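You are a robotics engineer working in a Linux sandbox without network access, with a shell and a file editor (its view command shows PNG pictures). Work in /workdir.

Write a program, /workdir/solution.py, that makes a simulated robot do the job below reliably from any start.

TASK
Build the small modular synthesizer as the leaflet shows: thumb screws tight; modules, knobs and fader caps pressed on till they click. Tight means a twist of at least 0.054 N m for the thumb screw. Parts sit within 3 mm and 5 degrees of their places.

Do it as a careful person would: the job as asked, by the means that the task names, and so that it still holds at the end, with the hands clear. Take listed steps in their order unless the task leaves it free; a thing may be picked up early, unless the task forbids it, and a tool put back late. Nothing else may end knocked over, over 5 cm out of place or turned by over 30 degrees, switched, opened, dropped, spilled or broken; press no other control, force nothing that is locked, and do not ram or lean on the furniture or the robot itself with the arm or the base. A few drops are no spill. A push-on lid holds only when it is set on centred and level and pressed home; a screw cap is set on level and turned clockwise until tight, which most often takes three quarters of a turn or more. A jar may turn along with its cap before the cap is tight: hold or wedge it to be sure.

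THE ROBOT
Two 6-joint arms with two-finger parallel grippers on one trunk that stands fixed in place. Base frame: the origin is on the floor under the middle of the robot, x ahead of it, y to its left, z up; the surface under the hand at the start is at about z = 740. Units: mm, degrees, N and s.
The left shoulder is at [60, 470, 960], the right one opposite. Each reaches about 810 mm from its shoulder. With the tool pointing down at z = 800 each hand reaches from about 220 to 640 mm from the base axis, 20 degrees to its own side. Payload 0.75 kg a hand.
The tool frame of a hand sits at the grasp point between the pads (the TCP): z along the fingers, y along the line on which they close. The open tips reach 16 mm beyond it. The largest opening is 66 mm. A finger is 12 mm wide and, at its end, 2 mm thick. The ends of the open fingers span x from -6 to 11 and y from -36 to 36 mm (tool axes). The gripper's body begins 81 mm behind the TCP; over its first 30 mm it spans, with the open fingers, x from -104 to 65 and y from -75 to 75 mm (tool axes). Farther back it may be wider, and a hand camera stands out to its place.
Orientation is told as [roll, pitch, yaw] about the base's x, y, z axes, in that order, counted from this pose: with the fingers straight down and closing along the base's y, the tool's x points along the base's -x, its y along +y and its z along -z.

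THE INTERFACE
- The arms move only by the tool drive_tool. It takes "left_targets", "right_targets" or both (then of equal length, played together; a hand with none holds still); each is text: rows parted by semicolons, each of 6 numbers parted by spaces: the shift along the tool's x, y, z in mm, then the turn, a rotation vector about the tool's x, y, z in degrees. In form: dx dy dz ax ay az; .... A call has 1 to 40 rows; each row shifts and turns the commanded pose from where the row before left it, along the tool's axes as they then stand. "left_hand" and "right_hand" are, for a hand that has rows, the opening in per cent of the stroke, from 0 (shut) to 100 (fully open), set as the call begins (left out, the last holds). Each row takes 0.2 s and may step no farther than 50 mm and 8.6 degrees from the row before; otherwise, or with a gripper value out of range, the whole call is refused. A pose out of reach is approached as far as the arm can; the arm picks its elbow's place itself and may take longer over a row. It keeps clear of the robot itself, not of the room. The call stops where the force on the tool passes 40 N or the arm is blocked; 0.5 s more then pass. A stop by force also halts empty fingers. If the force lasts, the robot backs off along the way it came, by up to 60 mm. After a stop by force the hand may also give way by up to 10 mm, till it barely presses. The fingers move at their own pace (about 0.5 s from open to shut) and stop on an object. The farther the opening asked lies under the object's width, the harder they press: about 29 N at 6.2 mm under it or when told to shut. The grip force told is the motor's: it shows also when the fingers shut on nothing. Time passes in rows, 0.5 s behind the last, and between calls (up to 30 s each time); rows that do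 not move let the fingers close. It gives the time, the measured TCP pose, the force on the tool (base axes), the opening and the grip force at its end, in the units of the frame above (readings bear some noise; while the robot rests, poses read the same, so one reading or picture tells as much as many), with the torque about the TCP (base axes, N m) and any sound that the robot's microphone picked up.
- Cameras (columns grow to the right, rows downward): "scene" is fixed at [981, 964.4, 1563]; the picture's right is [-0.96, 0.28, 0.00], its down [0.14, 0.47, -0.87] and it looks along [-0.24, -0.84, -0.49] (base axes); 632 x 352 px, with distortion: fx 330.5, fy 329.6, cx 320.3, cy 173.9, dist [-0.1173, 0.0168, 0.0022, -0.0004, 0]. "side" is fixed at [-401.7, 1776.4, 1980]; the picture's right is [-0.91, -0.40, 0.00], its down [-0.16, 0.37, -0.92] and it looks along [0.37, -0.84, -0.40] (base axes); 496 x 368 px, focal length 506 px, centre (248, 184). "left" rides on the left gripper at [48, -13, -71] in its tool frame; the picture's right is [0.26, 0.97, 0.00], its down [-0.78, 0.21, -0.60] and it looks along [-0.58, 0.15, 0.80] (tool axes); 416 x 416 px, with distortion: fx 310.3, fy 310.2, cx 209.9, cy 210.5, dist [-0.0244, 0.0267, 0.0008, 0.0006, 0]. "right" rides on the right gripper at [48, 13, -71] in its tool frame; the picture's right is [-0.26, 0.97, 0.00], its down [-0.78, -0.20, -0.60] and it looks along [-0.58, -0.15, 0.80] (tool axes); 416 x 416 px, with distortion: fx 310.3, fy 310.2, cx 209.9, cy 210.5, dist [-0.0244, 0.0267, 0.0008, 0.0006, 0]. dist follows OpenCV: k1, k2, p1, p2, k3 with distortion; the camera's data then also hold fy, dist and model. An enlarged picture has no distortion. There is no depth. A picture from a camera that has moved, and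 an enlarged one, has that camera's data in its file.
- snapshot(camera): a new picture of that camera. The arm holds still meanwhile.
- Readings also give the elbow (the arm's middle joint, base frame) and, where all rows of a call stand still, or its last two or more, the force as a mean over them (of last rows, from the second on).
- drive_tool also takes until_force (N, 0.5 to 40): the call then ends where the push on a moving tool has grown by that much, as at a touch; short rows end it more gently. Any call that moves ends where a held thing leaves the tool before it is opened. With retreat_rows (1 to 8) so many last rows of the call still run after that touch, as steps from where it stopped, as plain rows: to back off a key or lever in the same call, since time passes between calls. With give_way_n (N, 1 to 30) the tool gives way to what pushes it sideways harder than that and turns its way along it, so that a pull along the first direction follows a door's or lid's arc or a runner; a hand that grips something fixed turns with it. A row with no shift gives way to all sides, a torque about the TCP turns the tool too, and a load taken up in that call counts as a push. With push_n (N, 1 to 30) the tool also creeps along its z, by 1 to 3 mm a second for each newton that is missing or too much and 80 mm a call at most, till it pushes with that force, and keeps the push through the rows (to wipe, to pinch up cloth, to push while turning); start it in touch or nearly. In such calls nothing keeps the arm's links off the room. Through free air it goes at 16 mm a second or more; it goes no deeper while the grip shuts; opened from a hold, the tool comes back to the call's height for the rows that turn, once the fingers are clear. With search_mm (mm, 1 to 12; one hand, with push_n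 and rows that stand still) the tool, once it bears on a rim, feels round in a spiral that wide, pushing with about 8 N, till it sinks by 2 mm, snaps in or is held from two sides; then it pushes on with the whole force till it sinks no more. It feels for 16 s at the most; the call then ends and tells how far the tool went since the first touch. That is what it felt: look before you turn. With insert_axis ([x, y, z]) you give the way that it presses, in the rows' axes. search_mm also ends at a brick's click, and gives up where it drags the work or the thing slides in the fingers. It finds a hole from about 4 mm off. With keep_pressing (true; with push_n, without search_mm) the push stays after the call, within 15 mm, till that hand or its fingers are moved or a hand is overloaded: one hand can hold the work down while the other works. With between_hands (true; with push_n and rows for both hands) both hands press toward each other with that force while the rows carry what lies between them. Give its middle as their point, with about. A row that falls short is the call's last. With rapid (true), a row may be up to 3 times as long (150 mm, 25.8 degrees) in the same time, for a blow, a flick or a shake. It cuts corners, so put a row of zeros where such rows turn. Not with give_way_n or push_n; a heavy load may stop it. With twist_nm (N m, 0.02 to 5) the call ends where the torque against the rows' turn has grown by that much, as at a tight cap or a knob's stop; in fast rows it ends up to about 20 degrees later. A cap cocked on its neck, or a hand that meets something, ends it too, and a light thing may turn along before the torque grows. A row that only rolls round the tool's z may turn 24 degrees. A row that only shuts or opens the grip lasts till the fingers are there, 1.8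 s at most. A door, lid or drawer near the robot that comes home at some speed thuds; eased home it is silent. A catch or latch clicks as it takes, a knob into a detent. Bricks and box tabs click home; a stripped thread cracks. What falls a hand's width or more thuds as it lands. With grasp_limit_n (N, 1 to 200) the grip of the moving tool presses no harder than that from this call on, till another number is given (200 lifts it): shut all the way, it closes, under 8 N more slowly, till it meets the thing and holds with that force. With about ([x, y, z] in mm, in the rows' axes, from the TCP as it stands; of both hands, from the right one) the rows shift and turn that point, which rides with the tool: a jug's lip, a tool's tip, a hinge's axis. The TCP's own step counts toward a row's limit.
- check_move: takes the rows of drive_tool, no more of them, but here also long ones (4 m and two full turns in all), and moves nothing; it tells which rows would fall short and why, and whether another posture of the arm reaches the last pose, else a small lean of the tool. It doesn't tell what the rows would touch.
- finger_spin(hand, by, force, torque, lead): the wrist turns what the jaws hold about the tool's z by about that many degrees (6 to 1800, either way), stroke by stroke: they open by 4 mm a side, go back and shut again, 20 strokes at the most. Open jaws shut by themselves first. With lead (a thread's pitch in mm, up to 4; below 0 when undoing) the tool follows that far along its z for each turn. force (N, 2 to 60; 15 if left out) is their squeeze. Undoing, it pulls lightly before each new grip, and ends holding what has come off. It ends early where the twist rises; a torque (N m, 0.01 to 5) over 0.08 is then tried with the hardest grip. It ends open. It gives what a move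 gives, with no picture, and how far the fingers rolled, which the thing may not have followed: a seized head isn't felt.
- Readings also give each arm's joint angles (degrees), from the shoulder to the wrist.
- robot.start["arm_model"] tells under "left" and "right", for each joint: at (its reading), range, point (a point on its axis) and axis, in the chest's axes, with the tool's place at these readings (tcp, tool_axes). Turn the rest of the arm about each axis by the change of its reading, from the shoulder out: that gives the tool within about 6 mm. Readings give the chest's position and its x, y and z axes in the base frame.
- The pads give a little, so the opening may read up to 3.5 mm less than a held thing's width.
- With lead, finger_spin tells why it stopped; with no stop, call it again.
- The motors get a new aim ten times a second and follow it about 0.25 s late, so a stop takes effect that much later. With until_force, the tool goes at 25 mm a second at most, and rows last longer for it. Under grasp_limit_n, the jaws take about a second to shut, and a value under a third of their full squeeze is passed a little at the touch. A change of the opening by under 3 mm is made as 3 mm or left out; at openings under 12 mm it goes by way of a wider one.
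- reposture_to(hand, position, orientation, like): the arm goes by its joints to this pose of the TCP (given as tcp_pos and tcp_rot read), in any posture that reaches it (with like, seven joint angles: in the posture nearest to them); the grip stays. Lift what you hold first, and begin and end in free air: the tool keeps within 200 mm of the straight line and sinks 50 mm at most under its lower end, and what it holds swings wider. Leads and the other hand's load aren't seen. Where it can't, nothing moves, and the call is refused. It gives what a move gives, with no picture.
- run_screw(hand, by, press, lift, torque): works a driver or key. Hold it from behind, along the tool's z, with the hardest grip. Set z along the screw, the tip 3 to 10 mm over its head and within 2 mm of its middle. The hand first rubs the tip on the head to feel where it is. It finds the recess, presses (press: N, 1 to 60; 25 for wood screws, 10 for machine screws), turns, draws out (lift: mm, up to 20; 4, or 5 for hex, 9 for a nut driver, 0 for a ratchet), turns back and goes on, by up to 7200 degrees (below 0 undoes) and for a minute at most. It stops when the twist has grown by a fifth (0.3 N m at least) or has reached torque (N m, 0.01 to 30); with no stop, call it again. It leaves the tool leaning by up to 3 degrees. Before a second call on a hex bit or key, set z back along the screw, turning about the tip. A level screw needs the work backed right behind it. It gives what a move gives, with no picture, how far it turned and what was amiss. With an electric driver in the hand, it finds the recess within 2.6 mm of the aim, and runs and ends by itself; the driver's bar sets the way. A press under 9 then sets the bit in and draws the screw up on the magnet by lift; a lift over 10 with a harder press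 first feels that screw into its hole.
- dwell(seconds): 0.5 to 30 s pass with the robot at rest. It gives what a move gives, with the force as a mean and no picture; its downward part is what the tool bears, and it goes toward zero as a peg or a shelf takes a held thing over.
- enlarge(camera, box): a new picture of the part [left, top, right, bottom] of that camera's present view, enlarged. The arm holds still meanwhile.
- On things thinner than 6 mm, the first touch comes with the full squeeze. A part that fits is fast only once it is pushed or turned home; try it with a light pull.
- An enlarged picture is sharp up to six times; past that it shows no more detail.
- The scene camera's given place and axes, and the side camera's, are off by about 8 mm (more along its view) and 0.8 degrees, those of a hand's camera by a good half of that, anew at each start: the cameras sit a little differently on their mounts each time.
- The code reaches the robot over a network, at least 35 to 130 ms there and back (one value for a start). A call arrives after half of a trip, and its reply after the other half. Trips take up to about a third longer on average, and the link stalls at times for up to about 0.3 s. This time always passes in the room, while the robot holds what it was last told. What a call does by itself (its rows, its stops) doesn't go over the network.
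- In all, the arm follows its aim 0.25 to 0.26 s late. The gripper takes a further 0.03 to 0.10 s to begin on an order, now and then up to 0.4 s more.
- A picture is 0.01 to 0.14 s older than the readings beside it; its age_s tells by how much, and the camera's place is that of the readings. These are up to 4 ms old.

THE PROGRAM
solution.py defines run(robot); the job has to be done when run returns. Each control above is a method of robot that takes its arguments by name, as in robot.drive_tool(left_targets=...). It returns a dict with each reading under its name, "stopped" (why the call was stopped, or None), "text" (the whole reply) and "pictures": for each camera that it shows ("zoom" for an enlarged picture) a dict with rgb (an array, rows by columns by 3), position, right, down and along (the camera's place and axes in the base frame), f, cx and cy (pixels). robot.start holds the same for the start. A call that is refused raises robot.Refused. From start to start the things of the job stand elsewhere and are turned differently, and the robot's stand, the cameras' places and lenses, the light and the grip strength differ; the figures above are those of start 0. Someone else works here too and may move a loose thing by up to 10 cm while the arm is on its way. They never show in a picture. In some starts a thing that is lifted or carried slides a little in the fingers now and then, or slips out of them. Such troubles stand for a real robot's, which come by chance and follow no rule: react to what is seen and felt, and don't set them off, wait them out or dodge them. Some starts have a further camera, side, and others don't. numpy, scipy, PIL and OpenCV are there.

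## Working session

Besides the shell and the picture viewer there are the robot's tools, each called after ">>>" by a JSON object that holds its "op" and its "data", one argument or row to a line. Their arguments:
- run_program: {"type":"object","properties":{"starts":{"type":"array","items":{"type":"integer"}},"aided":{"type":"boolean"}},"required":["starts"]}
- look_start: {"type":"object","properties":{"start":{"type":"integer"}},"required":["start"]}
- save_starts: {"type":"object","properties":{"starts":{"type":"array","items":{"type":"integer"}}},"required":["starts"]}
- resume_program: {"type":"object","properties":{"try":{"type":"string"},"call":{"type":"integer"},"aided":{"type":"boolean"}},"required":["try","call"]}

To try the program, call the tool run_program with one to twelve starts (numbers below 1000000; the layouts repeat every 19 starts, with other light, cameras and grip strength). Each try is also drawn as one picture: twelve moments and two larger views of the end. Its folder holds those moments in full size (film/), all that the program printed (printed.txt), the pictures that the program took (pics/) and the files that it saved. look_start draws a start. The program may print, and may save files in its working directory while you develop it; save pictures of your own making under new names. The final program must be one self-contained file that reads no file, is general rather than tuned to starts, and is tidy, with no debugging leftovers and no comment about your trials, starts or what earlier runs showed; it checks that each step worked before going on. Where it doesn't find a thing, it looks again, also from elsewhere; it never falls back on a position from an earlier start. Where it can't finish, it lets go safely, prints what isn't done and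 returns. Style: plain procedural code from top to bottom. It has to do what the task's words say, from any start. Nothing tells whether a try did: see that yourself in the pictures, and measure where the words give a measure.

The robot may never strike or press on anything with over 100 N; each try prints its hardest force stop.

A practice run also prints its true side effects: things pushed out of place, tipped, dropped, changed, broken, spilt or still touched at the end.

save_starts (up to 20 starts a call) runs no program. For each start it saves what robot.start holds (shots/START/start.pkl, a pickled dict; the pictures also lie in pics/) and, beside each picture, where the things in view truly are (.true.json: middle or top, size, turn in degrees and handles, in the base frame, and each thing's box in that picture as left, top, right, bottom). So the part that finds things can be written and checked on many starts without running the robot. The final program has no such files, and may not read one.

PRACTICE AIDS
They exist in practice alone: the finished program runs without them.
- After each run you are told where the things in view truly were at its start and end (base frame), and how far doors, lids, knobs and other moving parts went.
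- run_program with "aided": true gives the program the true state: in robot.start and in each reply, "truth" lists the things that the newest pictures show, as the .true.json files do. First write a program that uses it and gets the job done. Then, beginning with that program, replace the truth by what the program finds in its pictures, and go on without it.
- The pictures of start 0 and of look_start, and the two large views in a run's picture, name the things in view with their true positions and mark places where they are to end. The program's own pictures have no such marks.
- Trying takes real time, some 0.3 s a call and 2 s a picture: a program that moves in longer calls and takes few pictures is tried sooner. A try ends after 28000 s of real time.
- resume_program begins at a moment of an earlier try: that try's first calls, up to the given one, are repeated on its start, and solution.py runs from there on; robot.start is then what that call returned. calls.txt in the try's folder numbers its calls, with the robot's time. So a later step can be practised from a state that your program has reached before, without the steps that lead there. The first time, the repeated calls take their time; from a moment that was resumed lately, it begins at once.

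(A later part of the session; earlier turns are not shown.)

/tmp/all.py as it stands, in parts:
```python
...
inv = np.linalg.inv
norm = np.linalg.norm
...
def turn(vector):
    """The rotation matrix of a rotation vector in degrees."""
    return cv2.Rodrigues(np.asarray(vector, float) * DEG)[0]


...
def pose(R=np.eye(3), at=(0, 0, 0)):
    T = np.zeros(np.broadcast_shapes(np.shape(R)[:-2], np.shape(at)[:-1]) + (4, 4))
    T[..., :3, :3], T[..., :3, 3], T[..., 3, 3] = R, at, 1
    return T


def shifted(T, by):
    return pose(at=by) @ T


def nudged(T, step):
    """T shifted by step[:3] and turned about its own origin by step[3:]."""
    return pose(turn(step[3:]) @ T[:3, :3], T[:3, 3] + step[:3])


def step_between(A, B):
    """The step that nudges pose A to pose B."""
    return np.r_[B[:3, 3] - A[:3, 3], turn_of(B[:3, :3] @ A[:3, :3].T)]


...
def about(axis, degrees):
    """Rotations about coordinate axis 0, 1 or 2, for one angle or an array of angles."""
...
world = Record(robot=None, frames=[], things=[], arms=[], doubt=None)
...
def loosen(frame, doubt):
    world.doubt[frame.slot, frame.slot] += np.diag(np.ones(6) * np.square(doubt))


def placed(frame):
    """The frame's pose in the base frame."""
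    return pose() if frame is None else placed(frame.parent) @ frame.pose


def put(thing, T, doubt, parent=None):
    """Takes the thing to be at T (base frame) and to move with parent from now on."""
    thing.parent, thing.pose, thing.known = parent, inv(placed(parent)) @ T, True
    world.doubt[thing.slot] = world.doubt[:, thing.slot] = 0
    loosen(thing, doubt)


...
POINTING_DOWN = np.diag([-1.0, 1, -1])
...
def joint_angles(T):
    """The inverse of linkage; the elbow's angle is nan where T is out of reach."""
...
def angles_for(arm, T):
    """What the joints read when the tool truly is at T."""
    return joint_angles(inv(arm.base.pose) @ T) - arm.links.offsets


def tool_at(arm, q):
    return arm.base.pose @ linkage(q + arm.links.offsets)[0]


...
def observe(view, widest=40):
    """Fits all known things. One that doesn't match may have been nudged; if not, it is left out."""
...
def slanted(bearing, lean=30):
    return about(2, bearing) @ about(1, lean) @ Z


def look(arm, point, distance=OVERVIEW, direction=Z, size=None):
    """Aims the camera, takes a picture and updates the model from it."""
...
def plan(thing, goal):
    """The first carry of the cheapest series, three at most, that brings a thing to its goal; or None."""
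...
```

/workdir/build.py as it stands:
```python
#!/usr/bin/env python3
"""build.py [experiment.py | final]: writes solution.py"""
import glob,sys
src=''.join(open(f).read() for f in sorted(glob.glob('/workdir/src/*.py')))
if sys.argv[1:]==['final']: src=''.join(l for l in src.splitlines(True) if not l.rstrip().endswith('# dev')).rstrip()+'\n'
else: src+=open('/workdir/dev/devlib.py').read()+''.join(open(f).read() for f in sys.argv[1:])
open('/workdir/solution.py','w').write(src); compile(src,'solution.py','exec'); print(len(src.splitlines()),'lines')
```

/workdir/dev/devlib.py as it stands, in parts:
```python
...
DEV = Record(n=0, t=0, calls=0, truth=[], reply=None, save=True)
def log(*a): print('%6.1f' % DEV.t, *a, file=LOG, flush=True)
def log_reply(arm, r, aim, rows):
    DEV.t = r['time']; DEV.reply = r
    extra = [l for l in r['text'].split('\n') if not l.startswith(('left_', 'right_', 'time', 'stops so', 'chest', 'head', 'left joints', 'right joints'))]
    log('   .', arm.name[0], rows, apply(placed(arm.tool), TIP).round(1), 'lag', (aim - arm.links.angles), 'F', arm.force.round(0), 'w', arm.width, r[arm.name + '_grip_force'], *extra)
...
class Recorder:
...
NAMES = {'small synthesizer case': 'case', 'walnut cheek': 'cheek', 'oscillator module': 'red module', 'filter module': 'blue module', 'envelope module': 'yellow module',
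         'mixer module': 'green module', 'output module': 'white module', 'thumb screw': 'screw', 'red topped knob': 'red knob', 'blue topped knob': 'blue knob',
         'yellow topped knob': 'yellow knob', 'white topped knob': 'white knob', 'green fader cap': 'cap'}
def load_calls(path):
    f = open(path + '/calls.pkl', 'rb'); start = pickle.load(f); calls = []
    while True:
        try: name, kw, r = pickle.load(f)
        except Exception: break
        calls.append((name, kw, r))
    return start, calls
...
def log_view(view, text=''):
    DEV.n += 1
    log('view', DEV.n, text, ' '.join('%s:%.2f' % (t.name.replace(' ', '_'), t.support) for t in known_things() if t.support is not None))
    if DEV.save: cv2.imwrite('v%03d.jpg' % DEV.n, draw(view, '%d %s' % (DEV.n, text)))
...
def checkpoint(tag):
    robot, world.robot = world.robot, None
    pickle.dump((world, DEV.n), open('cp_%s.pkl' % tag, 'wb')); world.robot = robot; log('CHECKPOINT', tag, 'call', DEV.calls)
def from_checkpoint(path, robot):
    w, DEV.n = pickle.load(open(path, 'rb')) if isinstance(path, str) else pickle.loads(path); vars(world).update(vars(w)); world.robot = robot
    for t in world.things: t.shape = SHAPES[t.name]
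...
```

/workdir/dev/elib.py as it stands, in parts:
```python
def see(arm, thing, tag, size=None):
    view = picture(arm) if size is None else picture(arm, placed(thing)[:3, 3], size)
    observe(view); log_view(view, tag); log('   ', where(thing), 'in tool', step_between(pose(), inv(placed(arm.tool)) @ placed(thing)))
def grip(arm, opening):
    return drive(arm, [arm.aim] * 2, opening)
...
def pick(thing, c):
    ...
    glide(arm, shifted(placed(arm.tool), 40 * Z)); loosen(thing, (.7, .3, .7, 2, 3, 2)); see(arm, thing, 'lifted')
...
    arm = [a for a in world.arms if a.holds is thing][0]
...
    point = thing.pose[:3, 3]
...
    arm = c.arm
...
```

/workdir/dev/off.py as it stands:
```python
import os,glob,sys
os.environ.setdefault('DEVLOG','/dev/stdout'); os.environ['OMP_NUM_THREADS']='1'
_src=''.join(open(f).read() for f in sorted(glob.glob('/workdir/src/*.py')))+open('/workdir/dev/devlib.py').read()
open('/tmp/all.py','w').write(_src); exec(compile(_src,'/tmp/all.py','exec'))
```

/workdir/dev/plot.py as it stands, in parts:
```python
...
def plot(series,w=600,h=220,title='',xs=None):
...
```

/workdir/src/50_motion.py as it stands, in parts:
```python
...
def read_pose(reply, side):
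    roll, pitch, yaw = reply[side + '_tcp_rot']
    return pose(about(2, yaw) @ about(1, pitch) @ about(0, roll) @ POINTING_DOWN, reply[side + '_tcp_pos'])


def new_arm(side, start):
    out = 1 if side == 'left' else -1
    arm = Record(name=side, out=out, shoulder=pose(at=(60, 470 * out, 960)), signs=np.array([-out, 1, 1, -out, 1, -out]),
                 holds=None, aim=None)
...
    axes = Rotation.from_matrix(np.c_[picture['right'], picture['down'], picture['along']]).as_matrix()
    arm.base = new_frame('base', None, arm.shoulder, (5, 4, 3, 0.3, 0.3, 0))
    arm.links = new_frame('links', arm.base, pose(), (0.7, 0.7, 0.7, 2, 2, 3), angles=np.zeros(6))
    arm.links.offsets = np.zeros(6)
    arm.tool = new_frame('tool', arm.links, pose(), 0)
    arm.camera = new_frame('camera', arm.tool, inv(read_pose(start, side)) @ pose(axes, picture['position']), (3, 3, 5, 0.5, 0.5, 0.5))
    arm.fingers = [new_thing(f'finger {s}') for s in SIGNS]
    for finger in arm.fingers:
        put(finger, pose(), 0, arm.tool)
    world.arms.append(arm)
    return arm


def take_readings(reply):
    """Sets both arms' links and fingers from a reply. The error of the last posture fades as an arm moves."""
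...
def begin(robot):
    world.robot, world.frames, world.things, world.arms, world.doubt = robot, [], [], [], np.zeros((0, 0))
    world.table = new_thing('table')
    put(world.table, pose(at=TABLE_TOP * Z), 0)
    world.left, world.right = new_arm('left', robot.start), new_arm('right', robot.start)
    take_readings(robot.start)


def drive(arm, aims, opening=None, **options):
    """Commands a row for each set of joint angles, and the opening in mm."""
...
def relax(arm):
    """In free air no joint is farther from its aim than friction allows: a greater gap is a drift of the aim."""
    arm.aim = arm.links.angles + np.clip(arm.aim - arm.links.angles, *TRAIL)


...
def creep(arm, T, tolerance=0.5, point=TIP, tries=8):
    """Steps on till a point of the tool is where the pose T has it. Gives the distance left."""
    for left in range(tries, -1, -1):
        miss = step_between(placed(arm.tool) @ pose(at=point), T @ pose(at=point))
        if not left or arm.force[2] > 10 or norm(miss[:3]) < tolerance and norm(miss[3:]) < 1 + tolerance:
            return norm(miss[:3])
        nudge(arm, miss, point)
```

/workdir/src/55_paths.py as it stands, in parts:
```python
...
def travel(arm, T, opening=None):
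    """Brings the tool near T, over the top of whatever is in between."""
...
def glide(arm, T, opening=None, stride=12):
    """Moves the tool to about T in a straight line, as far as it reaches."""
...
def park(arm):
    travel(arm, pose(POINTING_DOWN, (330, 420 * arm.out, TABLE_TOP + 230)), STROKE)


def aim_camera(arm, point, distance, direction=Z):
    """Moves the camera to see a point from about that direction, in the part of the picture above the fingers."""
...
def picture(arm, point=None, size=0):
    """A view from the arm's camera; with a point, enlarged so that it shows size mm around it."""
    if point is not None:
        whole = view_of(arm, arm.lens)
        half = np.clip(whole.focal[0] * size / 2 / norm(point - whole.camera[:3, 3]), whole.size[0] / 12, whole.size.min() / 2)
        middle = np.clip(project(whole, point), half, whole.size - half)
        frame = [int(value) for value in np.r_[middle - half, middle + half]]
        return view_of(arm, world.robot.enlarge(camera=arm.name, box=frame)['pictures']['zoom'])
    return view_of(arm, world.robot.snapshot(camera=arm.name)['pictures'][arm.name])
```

View /workdir/v/a.png

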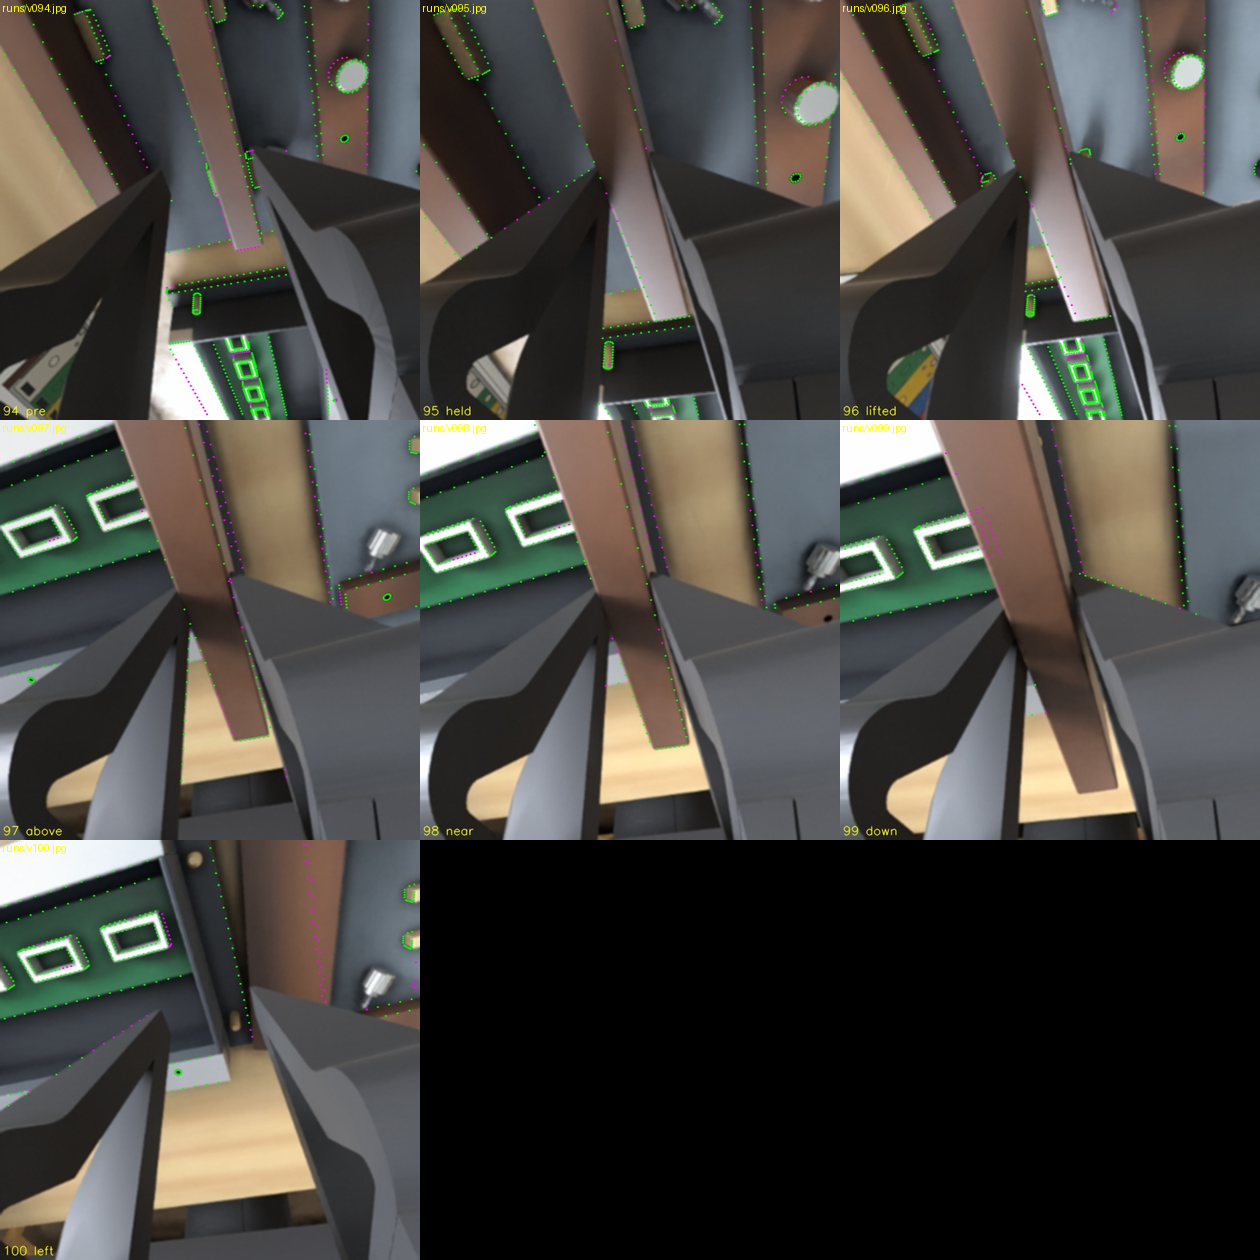

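```bash
cd /workdir
python3 - <<'EOF'
import re
p='/workdir/src/55_paths.py'; s=open(p).read()
s=s.replace("world.robot.start['pictures'][arm.name])","arm.lens)"); open(p,'w').write(s)
p='/workdir/src/50_motion.py'; s=open(p).read()
s=s.replace("picture = start['pictures'][side]","picture = arm.lens = start['pictures'][side]")
s=s.replace("if not left or norm(miss[:3])","if not left or arm.force[2] > 10 or norm(miss[:3])")
s=s.replace("        log('      miss', miss)  # dev\n",""); open(p,'w').write(s)
p='/workdir/dev/devlib.py'; s=open(p).read()
s=s.replace("('left_', 'right_', 'time',","('left_', 'right_', 'time', 'stops so',")
s+="""    for a in world.arms:
        if not hasattr(a, 'lens'): a.lens = load_calls(os.path.dirname(path))[0]['pictures'][a.name]
def resume(run, tag, robot):
    from_checkpoint('/workdir/runs/%s/cp_%s.pkl' % (run, tag), Recorder(robot)); take_readings(robot.start)
"""
open(p,'w').write(s)
p='/workdir/dev/e4.py'; s=open(p).read()
s=s[:s.index('def seat')]
open('/workdir/dev/elib.py','w').write(s+'''def seat(thing, parent, rel, way, **options):
    arm = [a for a in world.arms if a.holds is thing][0]
    T = lambda d: placed(parent) @ pose(at=d) @ rel @ inv(thing.pose)
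    REL = lambda: log('  REL', step_between(rel, inv(placed(parent)) @ placed(thing)))
    point = thing.pose[:3, 3]
    travel(arm, T(way[0] + 25 * Z)); loosen(thing, (.3, .1, .3, 1, 1, 1)); see(arm, thing, 'above')
    glide(arm, T(way[0]))
    for d in way: creep(arm, T(d), 1.5, point); REL()
    see(arm, thing, 'near'); creep(arm, T(way[-1]), 0.8, point); REL()
    drive(arm, [arm.aim] * 2, **options); REL()
    loosen(thing, (1, .3, 2, 2, 2, 2)); see(arm, thing, 'down'); REL()
def leave(thing, c):
    arm = c.arm
    for _ in range(12):
        if arm.force[2] < 6: break
        relax(arm); drive(arm, [angles_for(arm, shifted(tool_at(arm, arm.aim), arm.force[2] / 2.5 * Z))])
    relax(arm); grip(arm, c.opening); put(thing, placed(thing), 1); arm.holds = None
    glide(arm, shifted(placed(arm.tool), 45 * Z)); see(arm, thing, 'left'); log('  REL', step_between(pose(), inv(placed(world.case)) @ placed(thing)))
    look(arm, placed(thing)[:3, 3], 200, slanted(180, 50), 200); log('TRUTH', [(t['name'], t['centre'], t['yaw'], t['tilt']) for t in DEV.truth if NAMES.get(t['name']) in (thing.name, 'case')])
''')
EOF
cat > dev/e4.py <<'EOF'
def run(robot):
    resume('013_start19', 'survey', robot)
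    case = world.case
    cheek = min((t for t in world.things if t.name == 'cheek'), key=lambda t: placed(t)[0, 3])
    red = next(t for t in world.things if t.name == 'red module')
    for thing, rel, way in ((cheek, pose(at=(141, 0, 31)), [(5, 0, 42), (4, 0, 33), (3, 0, 26), (0, 0, 23)]), (red, pose(at=(-98, 0, 46.4)), [(0, 0, 28), (0, 0, 20), (0, 0, 14)])):
        c = plan(thing, placed(case) @ rel); arm = c.arm
        pick(thing, c)
        if thing is red:
            travel(arm, pose(about(2, -90) @ about(1, -55) @ POINTING_DOWN, (380, 130, 960)))
            p = placed(red)[:3, 3]; other = world.right
            for b, l in ((-90, 75), (-140, 70)):
                aim_camera(other, p, 230, slanted(b, l)); v = picture(other, p, 180); log_view(v, 'under'); observe(v); log_view(v, 'under')
            park(other)
        checkpoint('held_' + thing.family)
        seat(thing, case, inv(placed(case)) @ c.target, np.array(way, float), push_n=10, search_mm=4)
        checkpoint('seated_' + thing.family)
        leave(thing, c); park(arm)
EOF
python3 build.py dev/elib.py dev/e4.py
```

```text
1441 lines
```

>>> {"op": "resume_program", "data": {
  "try": "013_start19",
  "call": 157,
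  "aided": true
}}

```text
start 19: the program ran to its end; ended at 353 s after 89 calls; force stops 0; side effects: none; picture: runs/016_start19/film.png
truly, at the start (base frame, mm): small synthesizer case middle [456.0, 41.0, 762.0], turned -92.0 degrees; walnut cheek middle [438.0, -255.0, 772.0], turned 0.0 degrees; walnut cheek middle [498.0, -255.0, 772.0], turned 0.0 degrees; oscillator module middle [329.0, 330.0, 773.0], turned 0.0 degrees; filter module middle [462.0, 330.0, 773.0], turned 0.0 degrees; envelope module middle [526.0, 330.0, 773.0], turned 0.0 degrees; mixer module middle [260.0, 330.0, 773.0], turned 0.0 degrees; output module middle [398.0, 330.0, 773.0], turned 0.0 degrees; thumb screw middle [408.0, -211.0, 755.0], turned 62.0 degrees; thumb screw middle [352.0, -325.0, 755.0], turned 138.0 degrees; thumb screw middle [375.0, -255.0, 763.0], turned -90.0 degrees; thumb screw middle [375.0, -291.0, 763.0], turned -90.0 degrees; thumb screw middle [406.0, -294.0, 755.0], turned 37.0 degrees; red topped knob middle [265.0, -230.0, 757.0], turned -90.0 degrees; red topped knob middle [320.0, -280.0, 757.0], turned -90.0 degrees; blue topped knob middle [339.0, -368.0, 748.0], turned 80.0 degrees
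truly, at the end (base frame, mm): small synthesizer case middle [456.0, 41.0, 762.0], turned -92.0 degrees; walnut cheek middle [451.0, -100.0, 771.0], turned 88.0 degrees; walnut cheek middle [497.0, -256.0, 772.0], turned 0.0 degrees; oscillator module middle [460.0, 138.0, 784.0], turned -92.0 degrees; filter module middle [462.0, 330.0, 773.0], turned 0.0 degrees; envelope module middle [526.0, 330.0, 773.0], turned 0.0 degrees; mixer module middle [260.0, 331.0, 773.0], turned 0.0 degrees; output module middle [398.0, 330.0, 773.0], turned 0.0 degrees; thumb screw middle [351.0, -326.0, 755.0], turned 138.0 degrees; thumb screw middle [374.0, -255.0, 763.0], turned -90.0 degrees; thumb screw middle [374.0, -291.0, 763.0], turned -90.0 degrees; thumb screw middle [405.0, -294.0, 755.0], turned 37.0 degrees; red topped knob middle [264.0, -230.0, 757.0], turned -90.0 degrees; red topped knob middle [319.0, -280.0, 757.0], turned -90.0 degrees; blue topped knob middle [339.0, -368.0, 748.0], turned 80.0 degrees; yellow topped knob middle [319.0, -330.0, 757.0], turned -90.0 degrees
```

```bash
cd /workdir; awk '/CHECKPOINT held/{p=1} p{print} /TRUTH/{p=0}' runs/016_start19/log.txt | cut -c1-330; grep -E "GRIP" -A7 runs/016_start19/log.txt | tail -8 | cut -c1-200; ls runs/016_start19/*.jpg | tr '\n' ' '
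```

```text
 252.8 CHECKPOINT held_cheek call 13
 256.3    . r 13 [458.3 -99.9 851.1] lag [ 0.05 -0.25  1.03  0.21 -0.53 -0.17] F [2. 0. 3.] w 14.9 32.7
 256.3 view 97 above case:0.95 board:0.85 cheek:0.91 screw:0.10
 256.3     cheek [456.6 -99.8 833.5] yaw 88.0 tilt 1.5 in tool [   1.32    0.11   33.36  126.57 -126.97    3.59]
 257.9    . r 3 [ 455.3 -101.6  823.5] lag [-0.29 -0.2   0.38  0.59 -0.59 -0.26] F [1. 0. 3.] w 14.9 33.2
 258.8    . r 1 [456.5 -99.5 825.4] lag [-0.18 -1.57 -0.03  0.06 -0.12 -0.15] F [-1. -0. -4.] w 14.9 32.7
 259.6    . r 1 [ 455.2 -102.2  824. ] lag [-0.04 -1.7  -0.45 -0.02  0.31 -0.18] F [12. 10. -3.] w 14.9 33.1
 260.5    . r 1 [ 456.7 -101.3  829.3] lag [ 0.16 -1.32 -0.32 -0.14  0.1  -0.22] F [ 3.  1. -6.] w 14.9 33.2
 260.5   REL [ 6.24 -0.06 41.36 -0.14 -0.07 -0.2 ]
 261.3    . r 1 [458.1 -99.5 826.7] lag [ 0.3   0.62 -0.42 -0.2  -0.32  0.04] F [-5. -6.  1.] w 14.9 33.4
 262.2    . r 1 [457.1 -97.7 820.6] lag [ 0.07  0.41  0.18 -0.18 -0.1   0.09] F [-2. -1.  4.] w 14.9 33.2
 263.0    . r 1 [456.7 -99.5 820.5] lag [-0.1  -0.88  0.36  0.01 -0.23 -0.47] F [ 8.  7. -2.] w 14.9 32.8
 263.0   REL [ 4.49 -0.16 32.49 -0.12 -0.28 -0.51]
 263.9    . r 1 [456.5 -96.1 818.1] lag [-0.06  0.61  0.1  -0.07 -0.03  0.16] F [-0.  0.  4.] w 14.9 33.4
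 264.7    . r 1 [456.4 -97.8 811.8] lag [-0.09  0.4   0.03 -0.12  0.08  0.2 ] F [-5. -4.  2.] w 14.9 33.5
 265.5    . r 1 [457.4 -98.4 813.9] lag [-0.12 -1.05  0.35 -0.05 -0.59  0.15] F [-2. -1. -5.] w 14.9 33.0
 265.5   REL [ 3.44  0.47 25.9  -0.19 -0.27  0.03]
 266.3    . r 1 [459.7 -96.2 814.1] lag [ 0.4   0.48 -0.56 -0.05  0.14  0.68] F [-4. -2.  2.] w 14.9 32.6
 267.3    . r 1 [457.8 -96.5 812. ] lag [ 0.33  0.87 -0.85  0.1   0.4  -0.03] F [-0. -2.  2.] w 14.9 33.1
 268.1    . r 1 [457.3 -95.8 810.5] lag [ 0.24  0.49 -0.2  -0.1   0.11  0.29] F [-10. -10.   0.] w 14.9 32.9
 268.1   REL [ 0.7   0.39 22.52  0.04  0.11  0.04]
 268.1 view 98 near finger_-1:0.92 case:0.90 board:0.93 cheek:0.86
 268.1     cheek [455.5 -95.1 792.8] yaw 88.2 tilt 0.1 in tool [   0.91    0.06   33.64  126.52 -126.92    3.66]
 269.2    . r 1 [457.7 -95.6 810.3] lag [ 0.16  0.33 -0.17 -0.04 -0.06  0.12] F [-10. -12.  -0.] w 14.9 33.1
 270.0    . r 1 [458.6 -95.1 812. ] lag [ 0.19 -0.95  0.    0.22 -0.13  0.12] F [-5. -6. -4.] w 14.9 33.3
 270.8    . r 1 [458.5 -95.  812.3] lag [ 0.18 -1.23  0.42  0.27 -0.3   0.09] F [-4. -5. -4.] w 14.9 33.8
 271.7    . r 1 [458.5 -95.  812.4] lag [ 0.19 -1.24  0.45  0.26 -0.4  -0.12] F [ 8.  5. -3.] w 14.9 32.9
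 272.5    . r 1 [458.3 -95.1 811.1] lag [ 0.16 -1.24  0.15  0.29  0.   -0.24] F [10.  8. -2.] w 14.9 32.6
 273.3    . r 1 [456.2 -94.8 809.4] lag [-0.02 -1.34 -0.07  0.29  0.32 -0.42] F [11.  8. -3.] w 14.9 32.7
 274.2    . r 1 [455.6 -94.9 810.7] lag [-0.14 -1.39 -0.15 -0.04 -0.19 -0.24] F [-1. -2. -6.] w 14.9 32.6
 275.0    . r 1 [456.7 -95.  811. ] lag [-0.13 -1.32 -0.42 -0.27 -0.2  -0.12] F [ 7.  6. -5.] w 14.9 33.1
 275.0   REL [-0.14 -0.8  22.73 -0.24  0.03 -0.1 ]
 290.0    . r 2 [459.4 -98.1 802.5] lag [ 0.17  1.1  -7.06  0.14  8.46 -0.06] F [ 2. -3.  9.] w 14.9 33.1 the right tool went since the first touch: [-8.4, -4.0, -2.2]
 290.0   REL [ 2.    3.09 14.19  3.09  2.93 -0.32]
 290.0 view 99 down case:0.85 board:0.86 cheek:0.67
 290.0     cheek [458.2 -96.5 785. ] yaw 87.4 tilt 3.2 in tool [   0.92   -0.     33.66  127.   -126.54    5.44]
 290.0   REL [ 1.97  2.75 14.14  2.23  2.25 -0.76]
 290.0 CHECKPOINT seated_cheek call 39
 291.0    . r 1 [454.9 -97.7 800.7] lag [-0.19  0.15 -0.73  0.14  0.23 -0.1 ] F [ 4. -0.  3.] w 15.2 32.8
 292.2    . r 2 [446.8 -92.7 798.6] lag [-0.94  0.01 -0.54 -0.46 -0.14 -0.15] F [ 0. -0.  3.] w 29.1 0.1
 293.9    . r 5 [434.8 -89.8 835.3] lag [-1.03 -1.65 -1.32 -0.26  0.06 -0.24] F [ 1.  1. -6.] w 29.1 0.1
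 293.9 view 100 left finger_-1:0.95 finger_1:0.77 case:0.95 board:0.73 cheek:0.62
 293.9     cheek [445.4 -92.8 780.7] yaw 87.9 tilt 2.5 in tool [  12.1     6.53   70.62  128.11 -125.71    2.9 ]
 293.9   REL [140.05 -10.01  40.91   3.65  -1.43 179.72]
 297.9    . r 16 [366.3 -85.6 838.9] lag [-0.05  0.31  0.18 -0.35 -0.28  0.8 ] F [-2. -5.  3.] w 66.0 0.1
 297.9 view 101 look case:0.91 board:0.96 cheek:0.67 cheek:1.00
 297.9 TRUTH [('small synthesizer case', [456.0, 41.0, 762.0], -92.0, 0), ('walnut cheek', [451.0, -100.0, 771.0], 88.0, 0), ('walnut cheek', [497.0, -256.0, 772.0], 0.0, 0)]
 326.5 CHECKPOINT held_module call 67
 329.4    . l 10 [512.4 143.1 845.4] lag [-0.31  0.37 -0.23  0.61 -0.1  -0.41] F [-14.  10.  -1.] w 11.2 32.7
 329.4 view 109 above finger_1:0.05 case:0.67 red_module:0.82 board:0.57 cheek:0.30 cheek:0.65
 329.4     red module [462.2 145.9 837.9] yaw -92.1 tilt 0.8 in tool [  4.84 -49.81  22.57  -1.41 179.41   0.91]
 331.2    . l 3 [514.3 140.2 819.1] lag [ 0.3  -0.07  0.6  -0.35 -1.18  0.62] F [-12.   9.   1.] w 11.2 32.8
 332.0    . l 1 [517.3 139.9 818.9] lag [-0.02 -1.26  0.6   0.26  0.01 -0.05] F [ 4. -4. -2.] w 11.2 33.3
 332.9    . l 1 [517.2 141.5 818.7] lag [-0.17 -1.65  0.62 -0.05  0.02 -0.1 ] F [ 12. -10.  -2.] w 11.2 32.9
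 333.7    . l 1 [512.6 141.2 815.9] lag [ 0.02 -1.58 -0.09 -0.12  0.07 -0.22] F [ 17. -13.  -4.] w 11.2 33.1
 334.5    . l 1 [514.9 140.6 819.6] lag [ 0.14 -1.22 -0.48 -0.21  0.09 -0.14] F [ 5. -4. -6.] w 11.2 32.8
 334.5   REL [ 0.28 -0.48 27.36 -0.04  0.12 -0.12]
 335.3    . l 1 [516.6 140.2 817.2] lag [ 0.1   0.69 -0.33 -0.05  0.1  -0.17] F [-2.  2.  2.] w 11.2 33.1
 336.1    . l 1 [514.9 142.2 810.6] lag [-0.18  0.23  0.49  0.19 -0.72 -0.06] F [-13.  10.   1.] w 11.2 32.9
 337.0    . l 1 [514.6 140.6 811.2] lag [-0.08 -0.91  0.32  0.18 -0.42  0.16] F [-2.  2. -5.] w 11.2 33.0
 337.0   REL [ 0.4  -0.87 19.16 -0.29  0.14  0.05]
 337.8    . l 1 [517.2 140.4 810.3] lag [ 0.12  0.51  0.07 -0.19 -0.16  0.13] F [-5.  3.  1.] w 11.2 33.3
 338.6    . l 1 [515.9 140.5 806.5] lag [ 0.18  0.42  0.48 -0.17 -0.4  -0.02] F [-1.  1.  3.] w 11.2 33.1
 338.6   REL [ 0.25  0.46 14.18  0.01  0.19 -0.04]
 338.6 view 110 near case:0.75 red_module:0.86
 338.6     red module [466.2 143.6 799.2] yaw -92.5 tilt 0.7 in tool [  4.92 -49.77  22.98  -1.65 179.38   0.41]
 338.6   REL [ 0.08  0.21 14.3   0.56  0.45 -0.16]
 341.7    . l 2 [515.5 140.  791.6] lag [-0.11 -1.16  0.6   0.75  0.56 -0.61] F [-3.  2.  7.] w 11.2 33.2 the left tool went since the first touch: [0.4, 0.0, -6.7] stopped in row 2 (left hand): it sank and bears again, or is held from two sides; the commanded pose is now the measured one
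 341.7   REL [ 0.49 -0.19  0.16 -0.34  0.02 -0.22]
 341.7 view 111 down case:0.99 red_module:0.87
 341.7     red module [466.2 143.1 784.2] yaw -92.8 tilt 1.2 in tool [  5.   -49.63  24.13  -2.12 178.98  -0.62]
 341.7   REL [ 0.27  0.3  -0.29  0.41 -0.21 -0.56]
 341.7 CHECKPOINT seated_module call 82
 342.7    . l 1 [515.8 140.1 792.1] lag [ 0.   -0.2  -0.1   0.    0.31 -0.  ] F [10. -7.  1.] w 11.2 32.7
 344.0    . l 2 [516.7 141.  792.4] lag [-0.09 -0.17 -0.1  -0.09  0.15 -0.03] F [ 7. -5. -0.] w 23.2 0.1
 345.6    . l 5 [516.1 141.6 837.2] lag [ 0.01 -1.05 -0.97 -0.05  0.53 -0.16] F [ 2. -2. -6.] w 23.2 0.0
 345.6 view 112 left case:0.75 red_module:0.91 board:0.71 cheek:0.16 cheek:0.73
 345.6     red module [466.2 143.3 785.7] yaw -92.3 tilt 1.4 in tool [  3.04 -49.94  67.72  -0.81 178.8    1.  ]
 345.6   REL [-97.68   0.04  47.39  -0.57  -0.41   0.01]
 348.9    . l 9 [386.2 138.6 854.1] lag [-0.18 -0.7   0.26 -0.23 -0.18 -0.45] F [  3. -11.  -5.] w 66.0 0.0
 348.9 view 113 look case:0.88 red_module:0.70
 348.9 TRUTH [('small synthesizer case', [456.0, 41.0, 762.0], -92.0, 0), ('oscillator module', [460.0, 138.0, 784.0], -92.0, 0)]
 312.7 GRIP 11.2 10.4
 312.7 view 103 held red_module:0.76 blue_module:0.80 yellow_module:0.57 white_module:0.84
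 312.7     red module [331.8 341.3 777.5] yaw -1.0 tilt 1.2 in tool [  4.39 -50.04  22.12  -0.78 179.72   1.56]
 314.6    . l 5 [332.9 391.9 824.1] lag [-0.03 -0.9  -0.71 -0.03  0.31  0.27] F [-1. -1. -7.] w 11.2 32.8
 314.6 view 104 lifted red_module:0.81 blue_module:0.79 yellow_module:0.91 white_module:0.73
 314.6     red module [331.5 342.1 818.8] yaw -1.1 tilt 2.1 in tool [  4.26 -49.82  21.87  -1.38 179.76   2.79]
 318.3    . l 14 [379.8 121.3 942.3] lag [-0.27  0.28 -0.74 -0.75  0.51 -0.04] F [-7.  4.  1.] w 11.2 33.1
 321.1    . r 11 [333.   -1.1 989. ] lag [ 0.05  1.12 -1.73  0.4   0.68  0.03] F [-7. -6. -0.] w 66.0 0.0
runs/016_start19/v094.jpg runs/016_start19/v095.jpg runs/016_start19/v096.jpg runs/016_start19/v097.jpg runs/016_start19/v098.jpg runs/016_start19/v099.jpg runs/016_start19/v100.jpg runs/016_start19/v101.jpg runs/016_start19/v102.jpg runs/016_start19/v103.jpg runs/016_start19/v104.jpg runs/016_start19/v105.jpg runs/016_start19/v106.jpg runs/016_start19/v107.jpg runs/016_start19/v108.jpg runs/016_start19/v109.jpg runs/016_start19/v110.jpg runs/016_start19/v111.jpg runs/016_start19/v112.jpg runs/016_start19/v113.jpg 
```

```bash
cd /workdir
sed -n '190,200p' runs/016_start19/calls.txt | cut -c1-150; cat > /tmp/c3.py <<'EOF'
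exec(open('/workdir/dev/off.py').read())
def track(runs,side):
    start,calls=load_calls('runs/'+runs[0])
    for r in runs[1:]: calls+=load_calls('runs/'+r)[1]
    begin(Record(start=start)); arm=getattr(world,side); C=pose(POINTING_DOWN,read_pose(start,side)[:3,3]); out=[]
    for name,kw,r in calls:
        if name!='drive_tool' or side+'_targets' not in kw: continue
        rows=np.array([[float(x) for x in t.split()] for t in kw[side+'_targets'].split(';')]); take_readings(r); path=[C]
        for row in rows: C=C@pose(turn(row[3:]),row[:3]); path.append(C)
        out.append(Record(C=C,M=read_pose(r,side),q=arm.links.angles,F=np.array(r[side+'_ft_force']),Mo=np.array(r[side+'_moment']),path=np.array(path),kw=kw,r=r,sh=arm.shoulder))
    return out
if __name__=='__main__':
    o=track(['013_start19','014_start19'],'left'); print(read_pose(load_calls('runs/013_start19')[0],'left')[:3,3],load_calls('runs/013_start19')[0]['left_tcp_rot'])
    for k,e in enumerate(o[:95]):
        if len(e.path)>2 or k%4==0: print(k,len(e.path)-1,e.C[:3,3].round(),step_between(e.M,e.C),e.F.round())
EOF
python3 /tmp/c3.py
```

```text
190 271.7 s drive_tool
191 272.5 s drive_tool
192 273.3 s drive_tool
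193 274.2 s drive_tool
194 275.0 s drive_tool
195 290.0 s drive_tool
196 290.1 s snapshot
197 291.0 s drive_tool
198 292.2 s drive_tool
199 293.9 s drive_tool
200 294.0 s snapshot
[ 349.3   44.  1006.2] [0.8, 0.6, -0.4]
0 12 [ 335.  406. 1034.] [-5.95  0.23 -1.95 -0.33 -0.75  0.27] [ 9. -0.  0.]
1 5 [ 425.  263. 1028.] [ 4.09 -0.82 -2.31 -0.4  -1.01  0.91] [-9.  3. -2.]
2 4 [ 316.  156. 1040.] [-1.68 -3.02  2.7  -0.58 -0.95  0.48] [10. -8.  2.]
3 5 [ 455.   74. 1033.] [ 4.27 -1.09 -0.86 -0.75 -0.83  0.92] [-12.  10.  -4.]
4 4 [ 342.   -9. 1046.] [ 1.44  3.37 12.22 -1.51 -1.09  0.77] [ 13. -17.   5.]
5 3 [ 408.  -17. 1024.] [ 2.96 -1.08  0.97 -0.83 -0.97  0.56] [-10.  13.  -4.]
6 5 [ 436.   54. 1123.] [-5.07  3.2  14.66 -1.93 -1.65  0.63] [ 1. -1. -5.]
7 2 [ 453.   55. 1077.] [-3.79  0.89 10.81 -1.6  -1.4   0.2 ] [ 15. -14.   6.]
8 8 [ 346.   51. 1002.] [ 1.95 -0.15  5.25 -1.06 -1.32  0.09] [  8. -10.   2.]
9 8 [470. 185. 934.] [-0.64  0.53 -5.61 -0.44  0.27  0.27] [ 1. -1.  3.]
10 4 [441.  51. 956.] [ 5.14 -0.95 -3.11 -0.5  -1.05  0.69] [-8.  7. -0.]
11 3 [464. 130. 917.] [-0.17 -1.02 -4.93  0.03 -0.24  0.48] [-5.  2.  1.]
12 7 [ 440.   -0. 1106.] [ 0.32  2.82 18.63 -2.29 -2.07  0.5 ] [ 4. -4. -2.]
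13 4 [ 416.  142. 1100.] [-2.68  3.55  4.49 -0.31 -1.35  0.13] [ 8. -7.  3.]
14 5 [ 445.  255. 1027.] [-1.99 -1.63 -9.64 -0.18  0.4   0.47] [ 1. -0.  3.]
15 8 [263. 292. 929.] [-2.13  0.53 -1.53 -0.43 -0.87 -0.08] [ 7. -4.  1.]
16 15 [325. 424. 915.] [-3.66 -0.13 -4.75 -0.24  0.2   0.9 ] [0. 1. 3.]
17 11 [391. 298. 931.] [ 2.63 -0.38 -3.62 -0.02 -1.1   0.31] [-7.  4. -0.]
18 12 [454. 421. 925.] [-3.22 -0.21 -8.76 -0.33  0.15  0.67] [ 2. -1.  4.]
19 10 [449. 298. 942.] [ 1.95  0.23  4.27 -0.4  -1.84  0.21] [ 4. -2. -3.]
20 11 [515. 422. 926.] [ 2.2   0.99 -2.91 -0.25 -0.94  0.47] [-9. -3.  0.]
21 17 [187. 290. 922.] [-2.69  1.31 -5.02  0.   -0.21 -0.15] [ 3. -6. -1.]
22 11 [267. 420. 910.] [ 0.68  1.73 -4.25 -0.07 -0.55  0.42] [-6. -3.  0.]
23 10 [335. 288. 943.] [ 4.29 -3.35  0.09 -0.8  -1.93  0.22] [ 1.  0. -3.]
24 11 [409. 423. 926.] [ 0.98 -0.49 -1.96 -0.26 -0.83  0.39] [-6. -3.  0.]
25 12 [ 282.  261. 1021.] [-0.17 -2.45  1.74 -0.86 -1.43  0.1 ] [ 1. -1. -5.]
26 13 [ 401.  483. 1003.] [-2.26  0.52 -4.54 -0.4  -0.14  0.39] [1. 0. 3.]
27 14 [327. 411. 963.] [-2.77  0.61 -3.96  0.23 -1.15  0.11] [ 8. -1.  1.]
28 15 [335.  61. 868.] [ 2.03 -2.62 -4.3  -0.52 -0.46  0.02] [-6.  9.  1.]
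29 4 [337.  62. 828.] [-0.46  0.81 -7.67 -0.03 -0.09  0.26] [ 1. -2.  5.]
32 1 [337.  61. 838.] [ 0.18 -1.89  4.08 -1.37 -0.98  0.34] [ 6. -8. -3.]
36 1 [338.  61. 831.] [ 1.28  1.   -3.98 -0.48 -0.14  0.44] [ 0. -2.  2.]
40 1 [336.  62. 819.] [-0.18 -1.25 -6.18 -0.68 -0.34  1.01] [-2.  2.  3.]
41 15 [237. 195. 881.] [-1.11 -2.38 -1.98 -1.11 -0.71  0.18] [ 5. -7. -2.]
42 5 [236. 199. 829.] [-0.8  -0.24 -8.17  0.03  0.09  0.08] [ 1. -2.  3.]
44 1 [239. 193. 836.] [ 0.9  -6.63  1.82 -1.33 -0.7   0.48] [ 2. -1. -5.]
48 1 [239. 194. 835.] [ 0.13 -5.    0.98 -1.3  -1.02  0.34] [ 2. -3. -6.]
52 1 [235. 200. 819.] [-3.55 -0.4  -8.22 -0.18 -0.14  0.05] [ 2. -1.  4.]
54 6 [332. 175. 874.] [ 3.17 -2.52 -3.42 -0.34 -0.57 -0.06] [-6.  6. -1.]
55 4 [334. 176. 832.] [ 0.38  0.9  -9.76 -0.07 -0.21  0.19] [ 1. -2.  3.]
56 1 [333. 178. 824.] [ 0.43  0.62 -7.32 -0.06 -0.2   0.53] [-2.  1.  2.]
60 1 [332. 175. 826.] [-0.36 -2.6  -6.07 -0.08 -0.08  0.3 ] [-5.  5.  2.]
64 1 [333. 178. 821.] [-0.01  0.54 -8.44  0.19 -0.08  0.08] [ 1. -1.  4.]
67 9 [388. 194. 888.] [ 5.04 -2.59  5.95 -1.24 -1.6   0.24] [ 0.  0. -6.]
68 5 [388. 196. 833.] [-0.92  0.33 -8.02  0.09 -0.02  0.31] [ 2. -1.  4.]
72 1 [386. 200. 829.] [-0.21  0.95 -6.1  -0.04 -0.25  0.11] [ 2. -2.  3.]
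76 1 [388. 195. 828.] [ 1.71 -4.15 -3.97 -0.55 -0.61  0.2 ] [-6.  6.  2.]
80 11 [371.   1. 875.] [ 0.47 -3.08 -3.85 -0.52 -0.34  0.68] [-10.  14.  -2.]
81 4 [372.   1. 831.] [ 1.34 -1.2  -5.88 -0.43 -0.2   0.82] [ 2. -1.  4.]
84 1 [378.  -3. 851.] [ 4.08 -6.73 16.92 -2.37 -1.59  0.36] [ 1. -2. -6.]
88 1 [372.   0. 829.] [-0.51 -2.04 -4.24 -0.34 -0.36  0.06] [ 4. -4.  3.]
92 1 [374.  -3. 845.] [ 0.75 -5.56 13.15 -1.91 -1.26 -0.1 ] [ 10. -14.  -4.]
93 8 [263. 207. 883.] [ 0.23 -3.02  0.3  -0.84 -0.55  0.48] [ 4. -6. -1.]
94 5 [261. 210. 831.] [-2.08 -1.37 -8.05  0.07  0.03  0.35] [ 1. -1.  5.]
```

```bash
cd /workdir; cat > /tmp/c4.py <<'EOF'
__name__='x'; exec(open('/tmp/c3.py').read())
from scipy.optimize import least_squares
exec(open('dev/plot.py').read())
D={}
for side in('left','right'):
    o=track(['013_start19','014_start19'],side); C=np.array([e.C for e in o]); q=np.array([e.q for e in o]); C0=o[0].path[0]
    lag=lambda p:joint_angles(inv(o[0].sh)@nudged(C0,p)@inv(C0)@C)-q
    w=np.array([1/.15,1/.8,1/.4,1/.15,1/.25,1/.15]); wt=np.array([1 if len(e.path)>2 else .3 for e in o])[:,None]
    r=least_squares(lambda p:((lag(p[:6])-[0,p[6],p[7],0,0,0])*w*wt).ravel(),np.zeros(8)); L=lag(r.x[:6])
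    print(side,r.x,'sd',L.std(0),'min',L.min(0),'max',L.max(0))
    E=nudged(C0,r.x[:6])@inv(C0)
    for e,l in zip(o,L): e.lag=l; e.aims=joint_angles(inv(e.sh)@E@e.path)
    D[side]=o
pickle.dump(D,open('/tmp/D.pkl','wb'))
for e in D['right'][:40]: print(len(e.path)-1,'last',(e.aims[-1]-e.aims[-2]).round(1),'lag',e.lag)
EOF
python3 /tmp/c4.py; cat dev/plot.py
```

```text
left [ 0.12  0.1   6.72  0.02  0.05 -0.35 -0.48 -0.23] sd [0.18 0.72 0.48 0.2  0.31 0.28] min [-0.52 -2.44 -1.93 -0.55 -1.01 -0.99] max [0.35 0.53 0.76 0.49 0.66 0.57]
right [ 1.13  0.52  3.54 -0.07  0.27  0.25 -0.41 -0.31] sd [0.19 0.73 0.42 0.26 0.33 0.29] min [-0.48 -1.78 -1.48 -0.87 -0.92 -0.9 ] max [0.49 0.82 1.   0.83 0.73 1.07]
6 last [-5.1 -4.   6.6  0.  -2.9 -5.1] lag [-0.41 -1.06  0.41 -0.19 -0.29 -0.45]
6 last [-2.   1.6 -2.9  3.2  4.4  3.8] lag [-0.31  0.18 -0.64  0.39  0.36  0.25]
5 last [ 3.9  4.4 -5.8  1.2 -0.3  4.1] lag [-0.06  0.28 -0.86  0.47 -0.26  0.31]
4 last [ 5.2 -1.   1.   0.  -0.1  0.2] lag [-0.01 -1.33 -0.19  0.08  0.17  0.26]
5 last [-0.6  4.7 -7.1  0.1 -1.2  7.8] lag [ 0.31 -0.53  0.22  0.28 -0.89  0.7 ]
4 last [ 3.8 -0.1 -0.5  0.1  0.7 -1.1] lag [ 0.08 -1.15 -0.03  0.17 -0.22  0.16]
4 last [-3.3  0.5  1.1  1.4 -2.1 -4.8] lag [ 0.02 -0.21  0.65  0.68 -0.61 -0.78]
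2 last [ 4.5 -3.1  0.5 -5.1 -2.9  8.8] lag [-0.44 -1.51  0.29 -0.06 -0.71  0.08]
3 last [ 4.1 -0.9  4.9 -6.3 -4.7 -0.7] lag [-0.28 -1.56  0.39 -0.09 -0.92 -0.35]
7 last [-4.6  0.8  2.3  7.7  0.5 -6.2] lag [ 0.35 -0.42  1.    0.83  0.02 -0.64]
4 last [ 4.6  1.5 -5.3 -6.1 -1.9 10.4] lag [-0.4   0.1  -0.43 -0.08 -0.62 -0.01]
3 last [-2.2  0.3 -0.1 -2.4  4.4  0.6] lag [-0.3  -0.6   0.48  0.19  0.07 -0.41]
7 last [-3.2 -3.9  3.2  0.1  2.1 -2.6] lag [ 0.44 -1.67  0.57  0.23 -0.05  0.11]
5 last [-6.4 -2.4  7.   4.5  0.2 -7. ] lag [ 0.17 -0.27 -0.49  0.39 -0.2   0.14]
11 last [ 6.3 -0.2 -1.4 -4.6 -0.4  2.2] lag [ 0.36 -0.38 -1.27 -0.21 -0.08  0.59]
12 last [-4.9  2.4 -0.5  4.7 -0.4 -1.8] lag [ 0.01  0.25 -0.67  0.35 -0.07 -0.12]
9 last [ 4.3 -1.4 -0.2 -5.9 -1.3  2. ] lag [-0.03 -1.46 -0.35 -0.49 -0.28  0.01]
9 last [-4.3  1.4  0.2  5.8  1.4 -2. ] lag [-0.21  0.18 -0.4   0.12  0.65  0.15]
9 last [ 4.3 -1.4 -0.2 -5.8 -1.4  2. ] lag [-0.16 -1.21 -0.46 -0.33 -0.5  -0.01]
8 last [-3.1  0.5  4.3  5.8  0.9 -5.5] lag [-0.48 -0.11  0.59  0.33  0.23 -0.37]
11 last [ 4.6 -1.9  0.4 -4.7 -1.8  2.3] lag [ 0.06 -0.85 -0.19 -0.01  0.23 -0.36]
10 last [-6.1  1.9 -0.5  4.7  1.9 -4.4] lag [ 0.05  0.51 -1.13  0.18  0.32  0.37]
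11 last [ 4.9 -0.4 -1.1 -5.  -0.1  3.2] lag [ 0.04 -0.87 -0.84 -0.43  0.15  0.08]
10 last [-3.5  1.8 -1.1  5.6  1.  -1.8] lag [ 0.02  0.42 -1.01  0.37  0.46  0.22]
9 last [ 4.3 -2.3  1.3 -5.3 -2.6  2.7] lag [ 0.13 -0.97  0.05 -0.37 -0.11  0.11]
7 last [-5.8 -1.9 -1.6  3.1  5.7 -0.6] lag [ 0.12 -0.75 -0.77  0.53  0.49  0.1 ]
6 last [-5.7  4.1  3.5  3.9 -3.6 -5.3] lag [ 0.19  0.82  0.09  0.44 -0.76 -0.23]
11 last [ 5.  -1.7  0.5 -4.7 -1.6  2.8] lag [ 0.3  -0.8  -0.06 -0.53  0.13  0.21]
9 last [-5.   1.7 -0.6  5.3  1.9 -4.5] lag [-0.1   0.07 -0.41  0.02  0.11 -0.09]
11 last [ 5.2 -1.  -0.1 -4.7 -0.7  3.2] lag [ 0.17 -0.72 -0.64 -0.18 -0.05 -0.03]
8 last [-2.8  2.3 -1.5  6.7  1.4 -3.6] lag [-0.19  0.51 -0.72  0.48  0.62 -0.25]
9 last [ 4.9 -1.5  0.3 -5.4 -1.5  4. ] lag [-0.02 -1.13 -0.11 -0.18 -0.07 -0.14]
9 last [-7.9 -0.5  2.   3.7  0.8 -7.5] lag [ 0.01 -0.64 -0.23 -0.01  0.61  0.19]
9 last [ 6.8 -0.3 -0.1 -4.6 -0.3  6.2] lag [ 0.4  -0.4  -0.49 -0.46 -0.02  0.38]
7 last [-5.4  1.7 -2.2  6.1 -0.1 -7.3] lag [-0.09  0.21 -0.75  0.23  0.07 -0.15]
9 last [ 4.9  1.3 -1.7 -5.2  1.7  4. ] lag [-0.19  0.08 -0.54 -0.13  0.39 -0.11]
9 last [-5.1  0.3 -1.   5.1 -0.5 -3.7] lag [-0.17  0.46 -0.8   0.38 -0.16 -0.27]
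7 last [ 4.9  0.8 -1.3 -6.1  1.1  5.4] lag [-0.34  0.14 -0.59 -0.4   0.24 -0.13]
17 last [-2.7  0.9 -0.5  4.   0.4  3.6] lag [ 0.14 -0.19 -0.7   0.29  0.27  0.81]
6 last [-2.3 -4.3  6.4 -0.3 -3.2 -9.7] lag [-0.22 -1.54  0.5  -0.33 -0.29 -0.48]
import numpy as np,cv2
def plot(series,w=600,h=220,title='',xs=None):
    im=np.full((h,w,3),255,np.uint8); lo=min(np.min(s) for s in series); hi=max(np.max(s) for s in series)+1e-9
    f=lambda v:(h-10-(np.asarray(v)-lo)/(hi-lo)*(h-20))
    cv2.line(im,(0,int(f(0))),(w,int(f(0))),(200,200,200))
    for s,c in zip(series,[(200,0,0),(0,0,220),(0,150,0),(0,0,0),(200,0,200),(0,150,200)]):
        x=np.linspace(5,w-5,len(s)) if xs is None else 5+(xs-xs.min())/np.ptp(xs)*(w-10)
        p=np.c_[x,f(s)].astype(np.int32)
        if xs is None: cv2.polylines(im,[p],False,c,1,cv2.LINE_AA)
        for u in p: cv2.circle(im,tuple(map(int,u)),2,c,-1)
    cv2.putText(im,f'{title} [{lo:.2f},{hi:.2f}]',(5,14),0,.5,(0,0,0)); im[-1]=0; im[:,-1]=0; return im
def grid(ims,n,f='v/a.png'):
    ims=list(ims)+[ims[0]*0]*(-len(ims)%n); cv2.imwrite(f,np.vstack([np.hstack(ims[i:i+n]) for i in range(0,len(ims),n)]))
```

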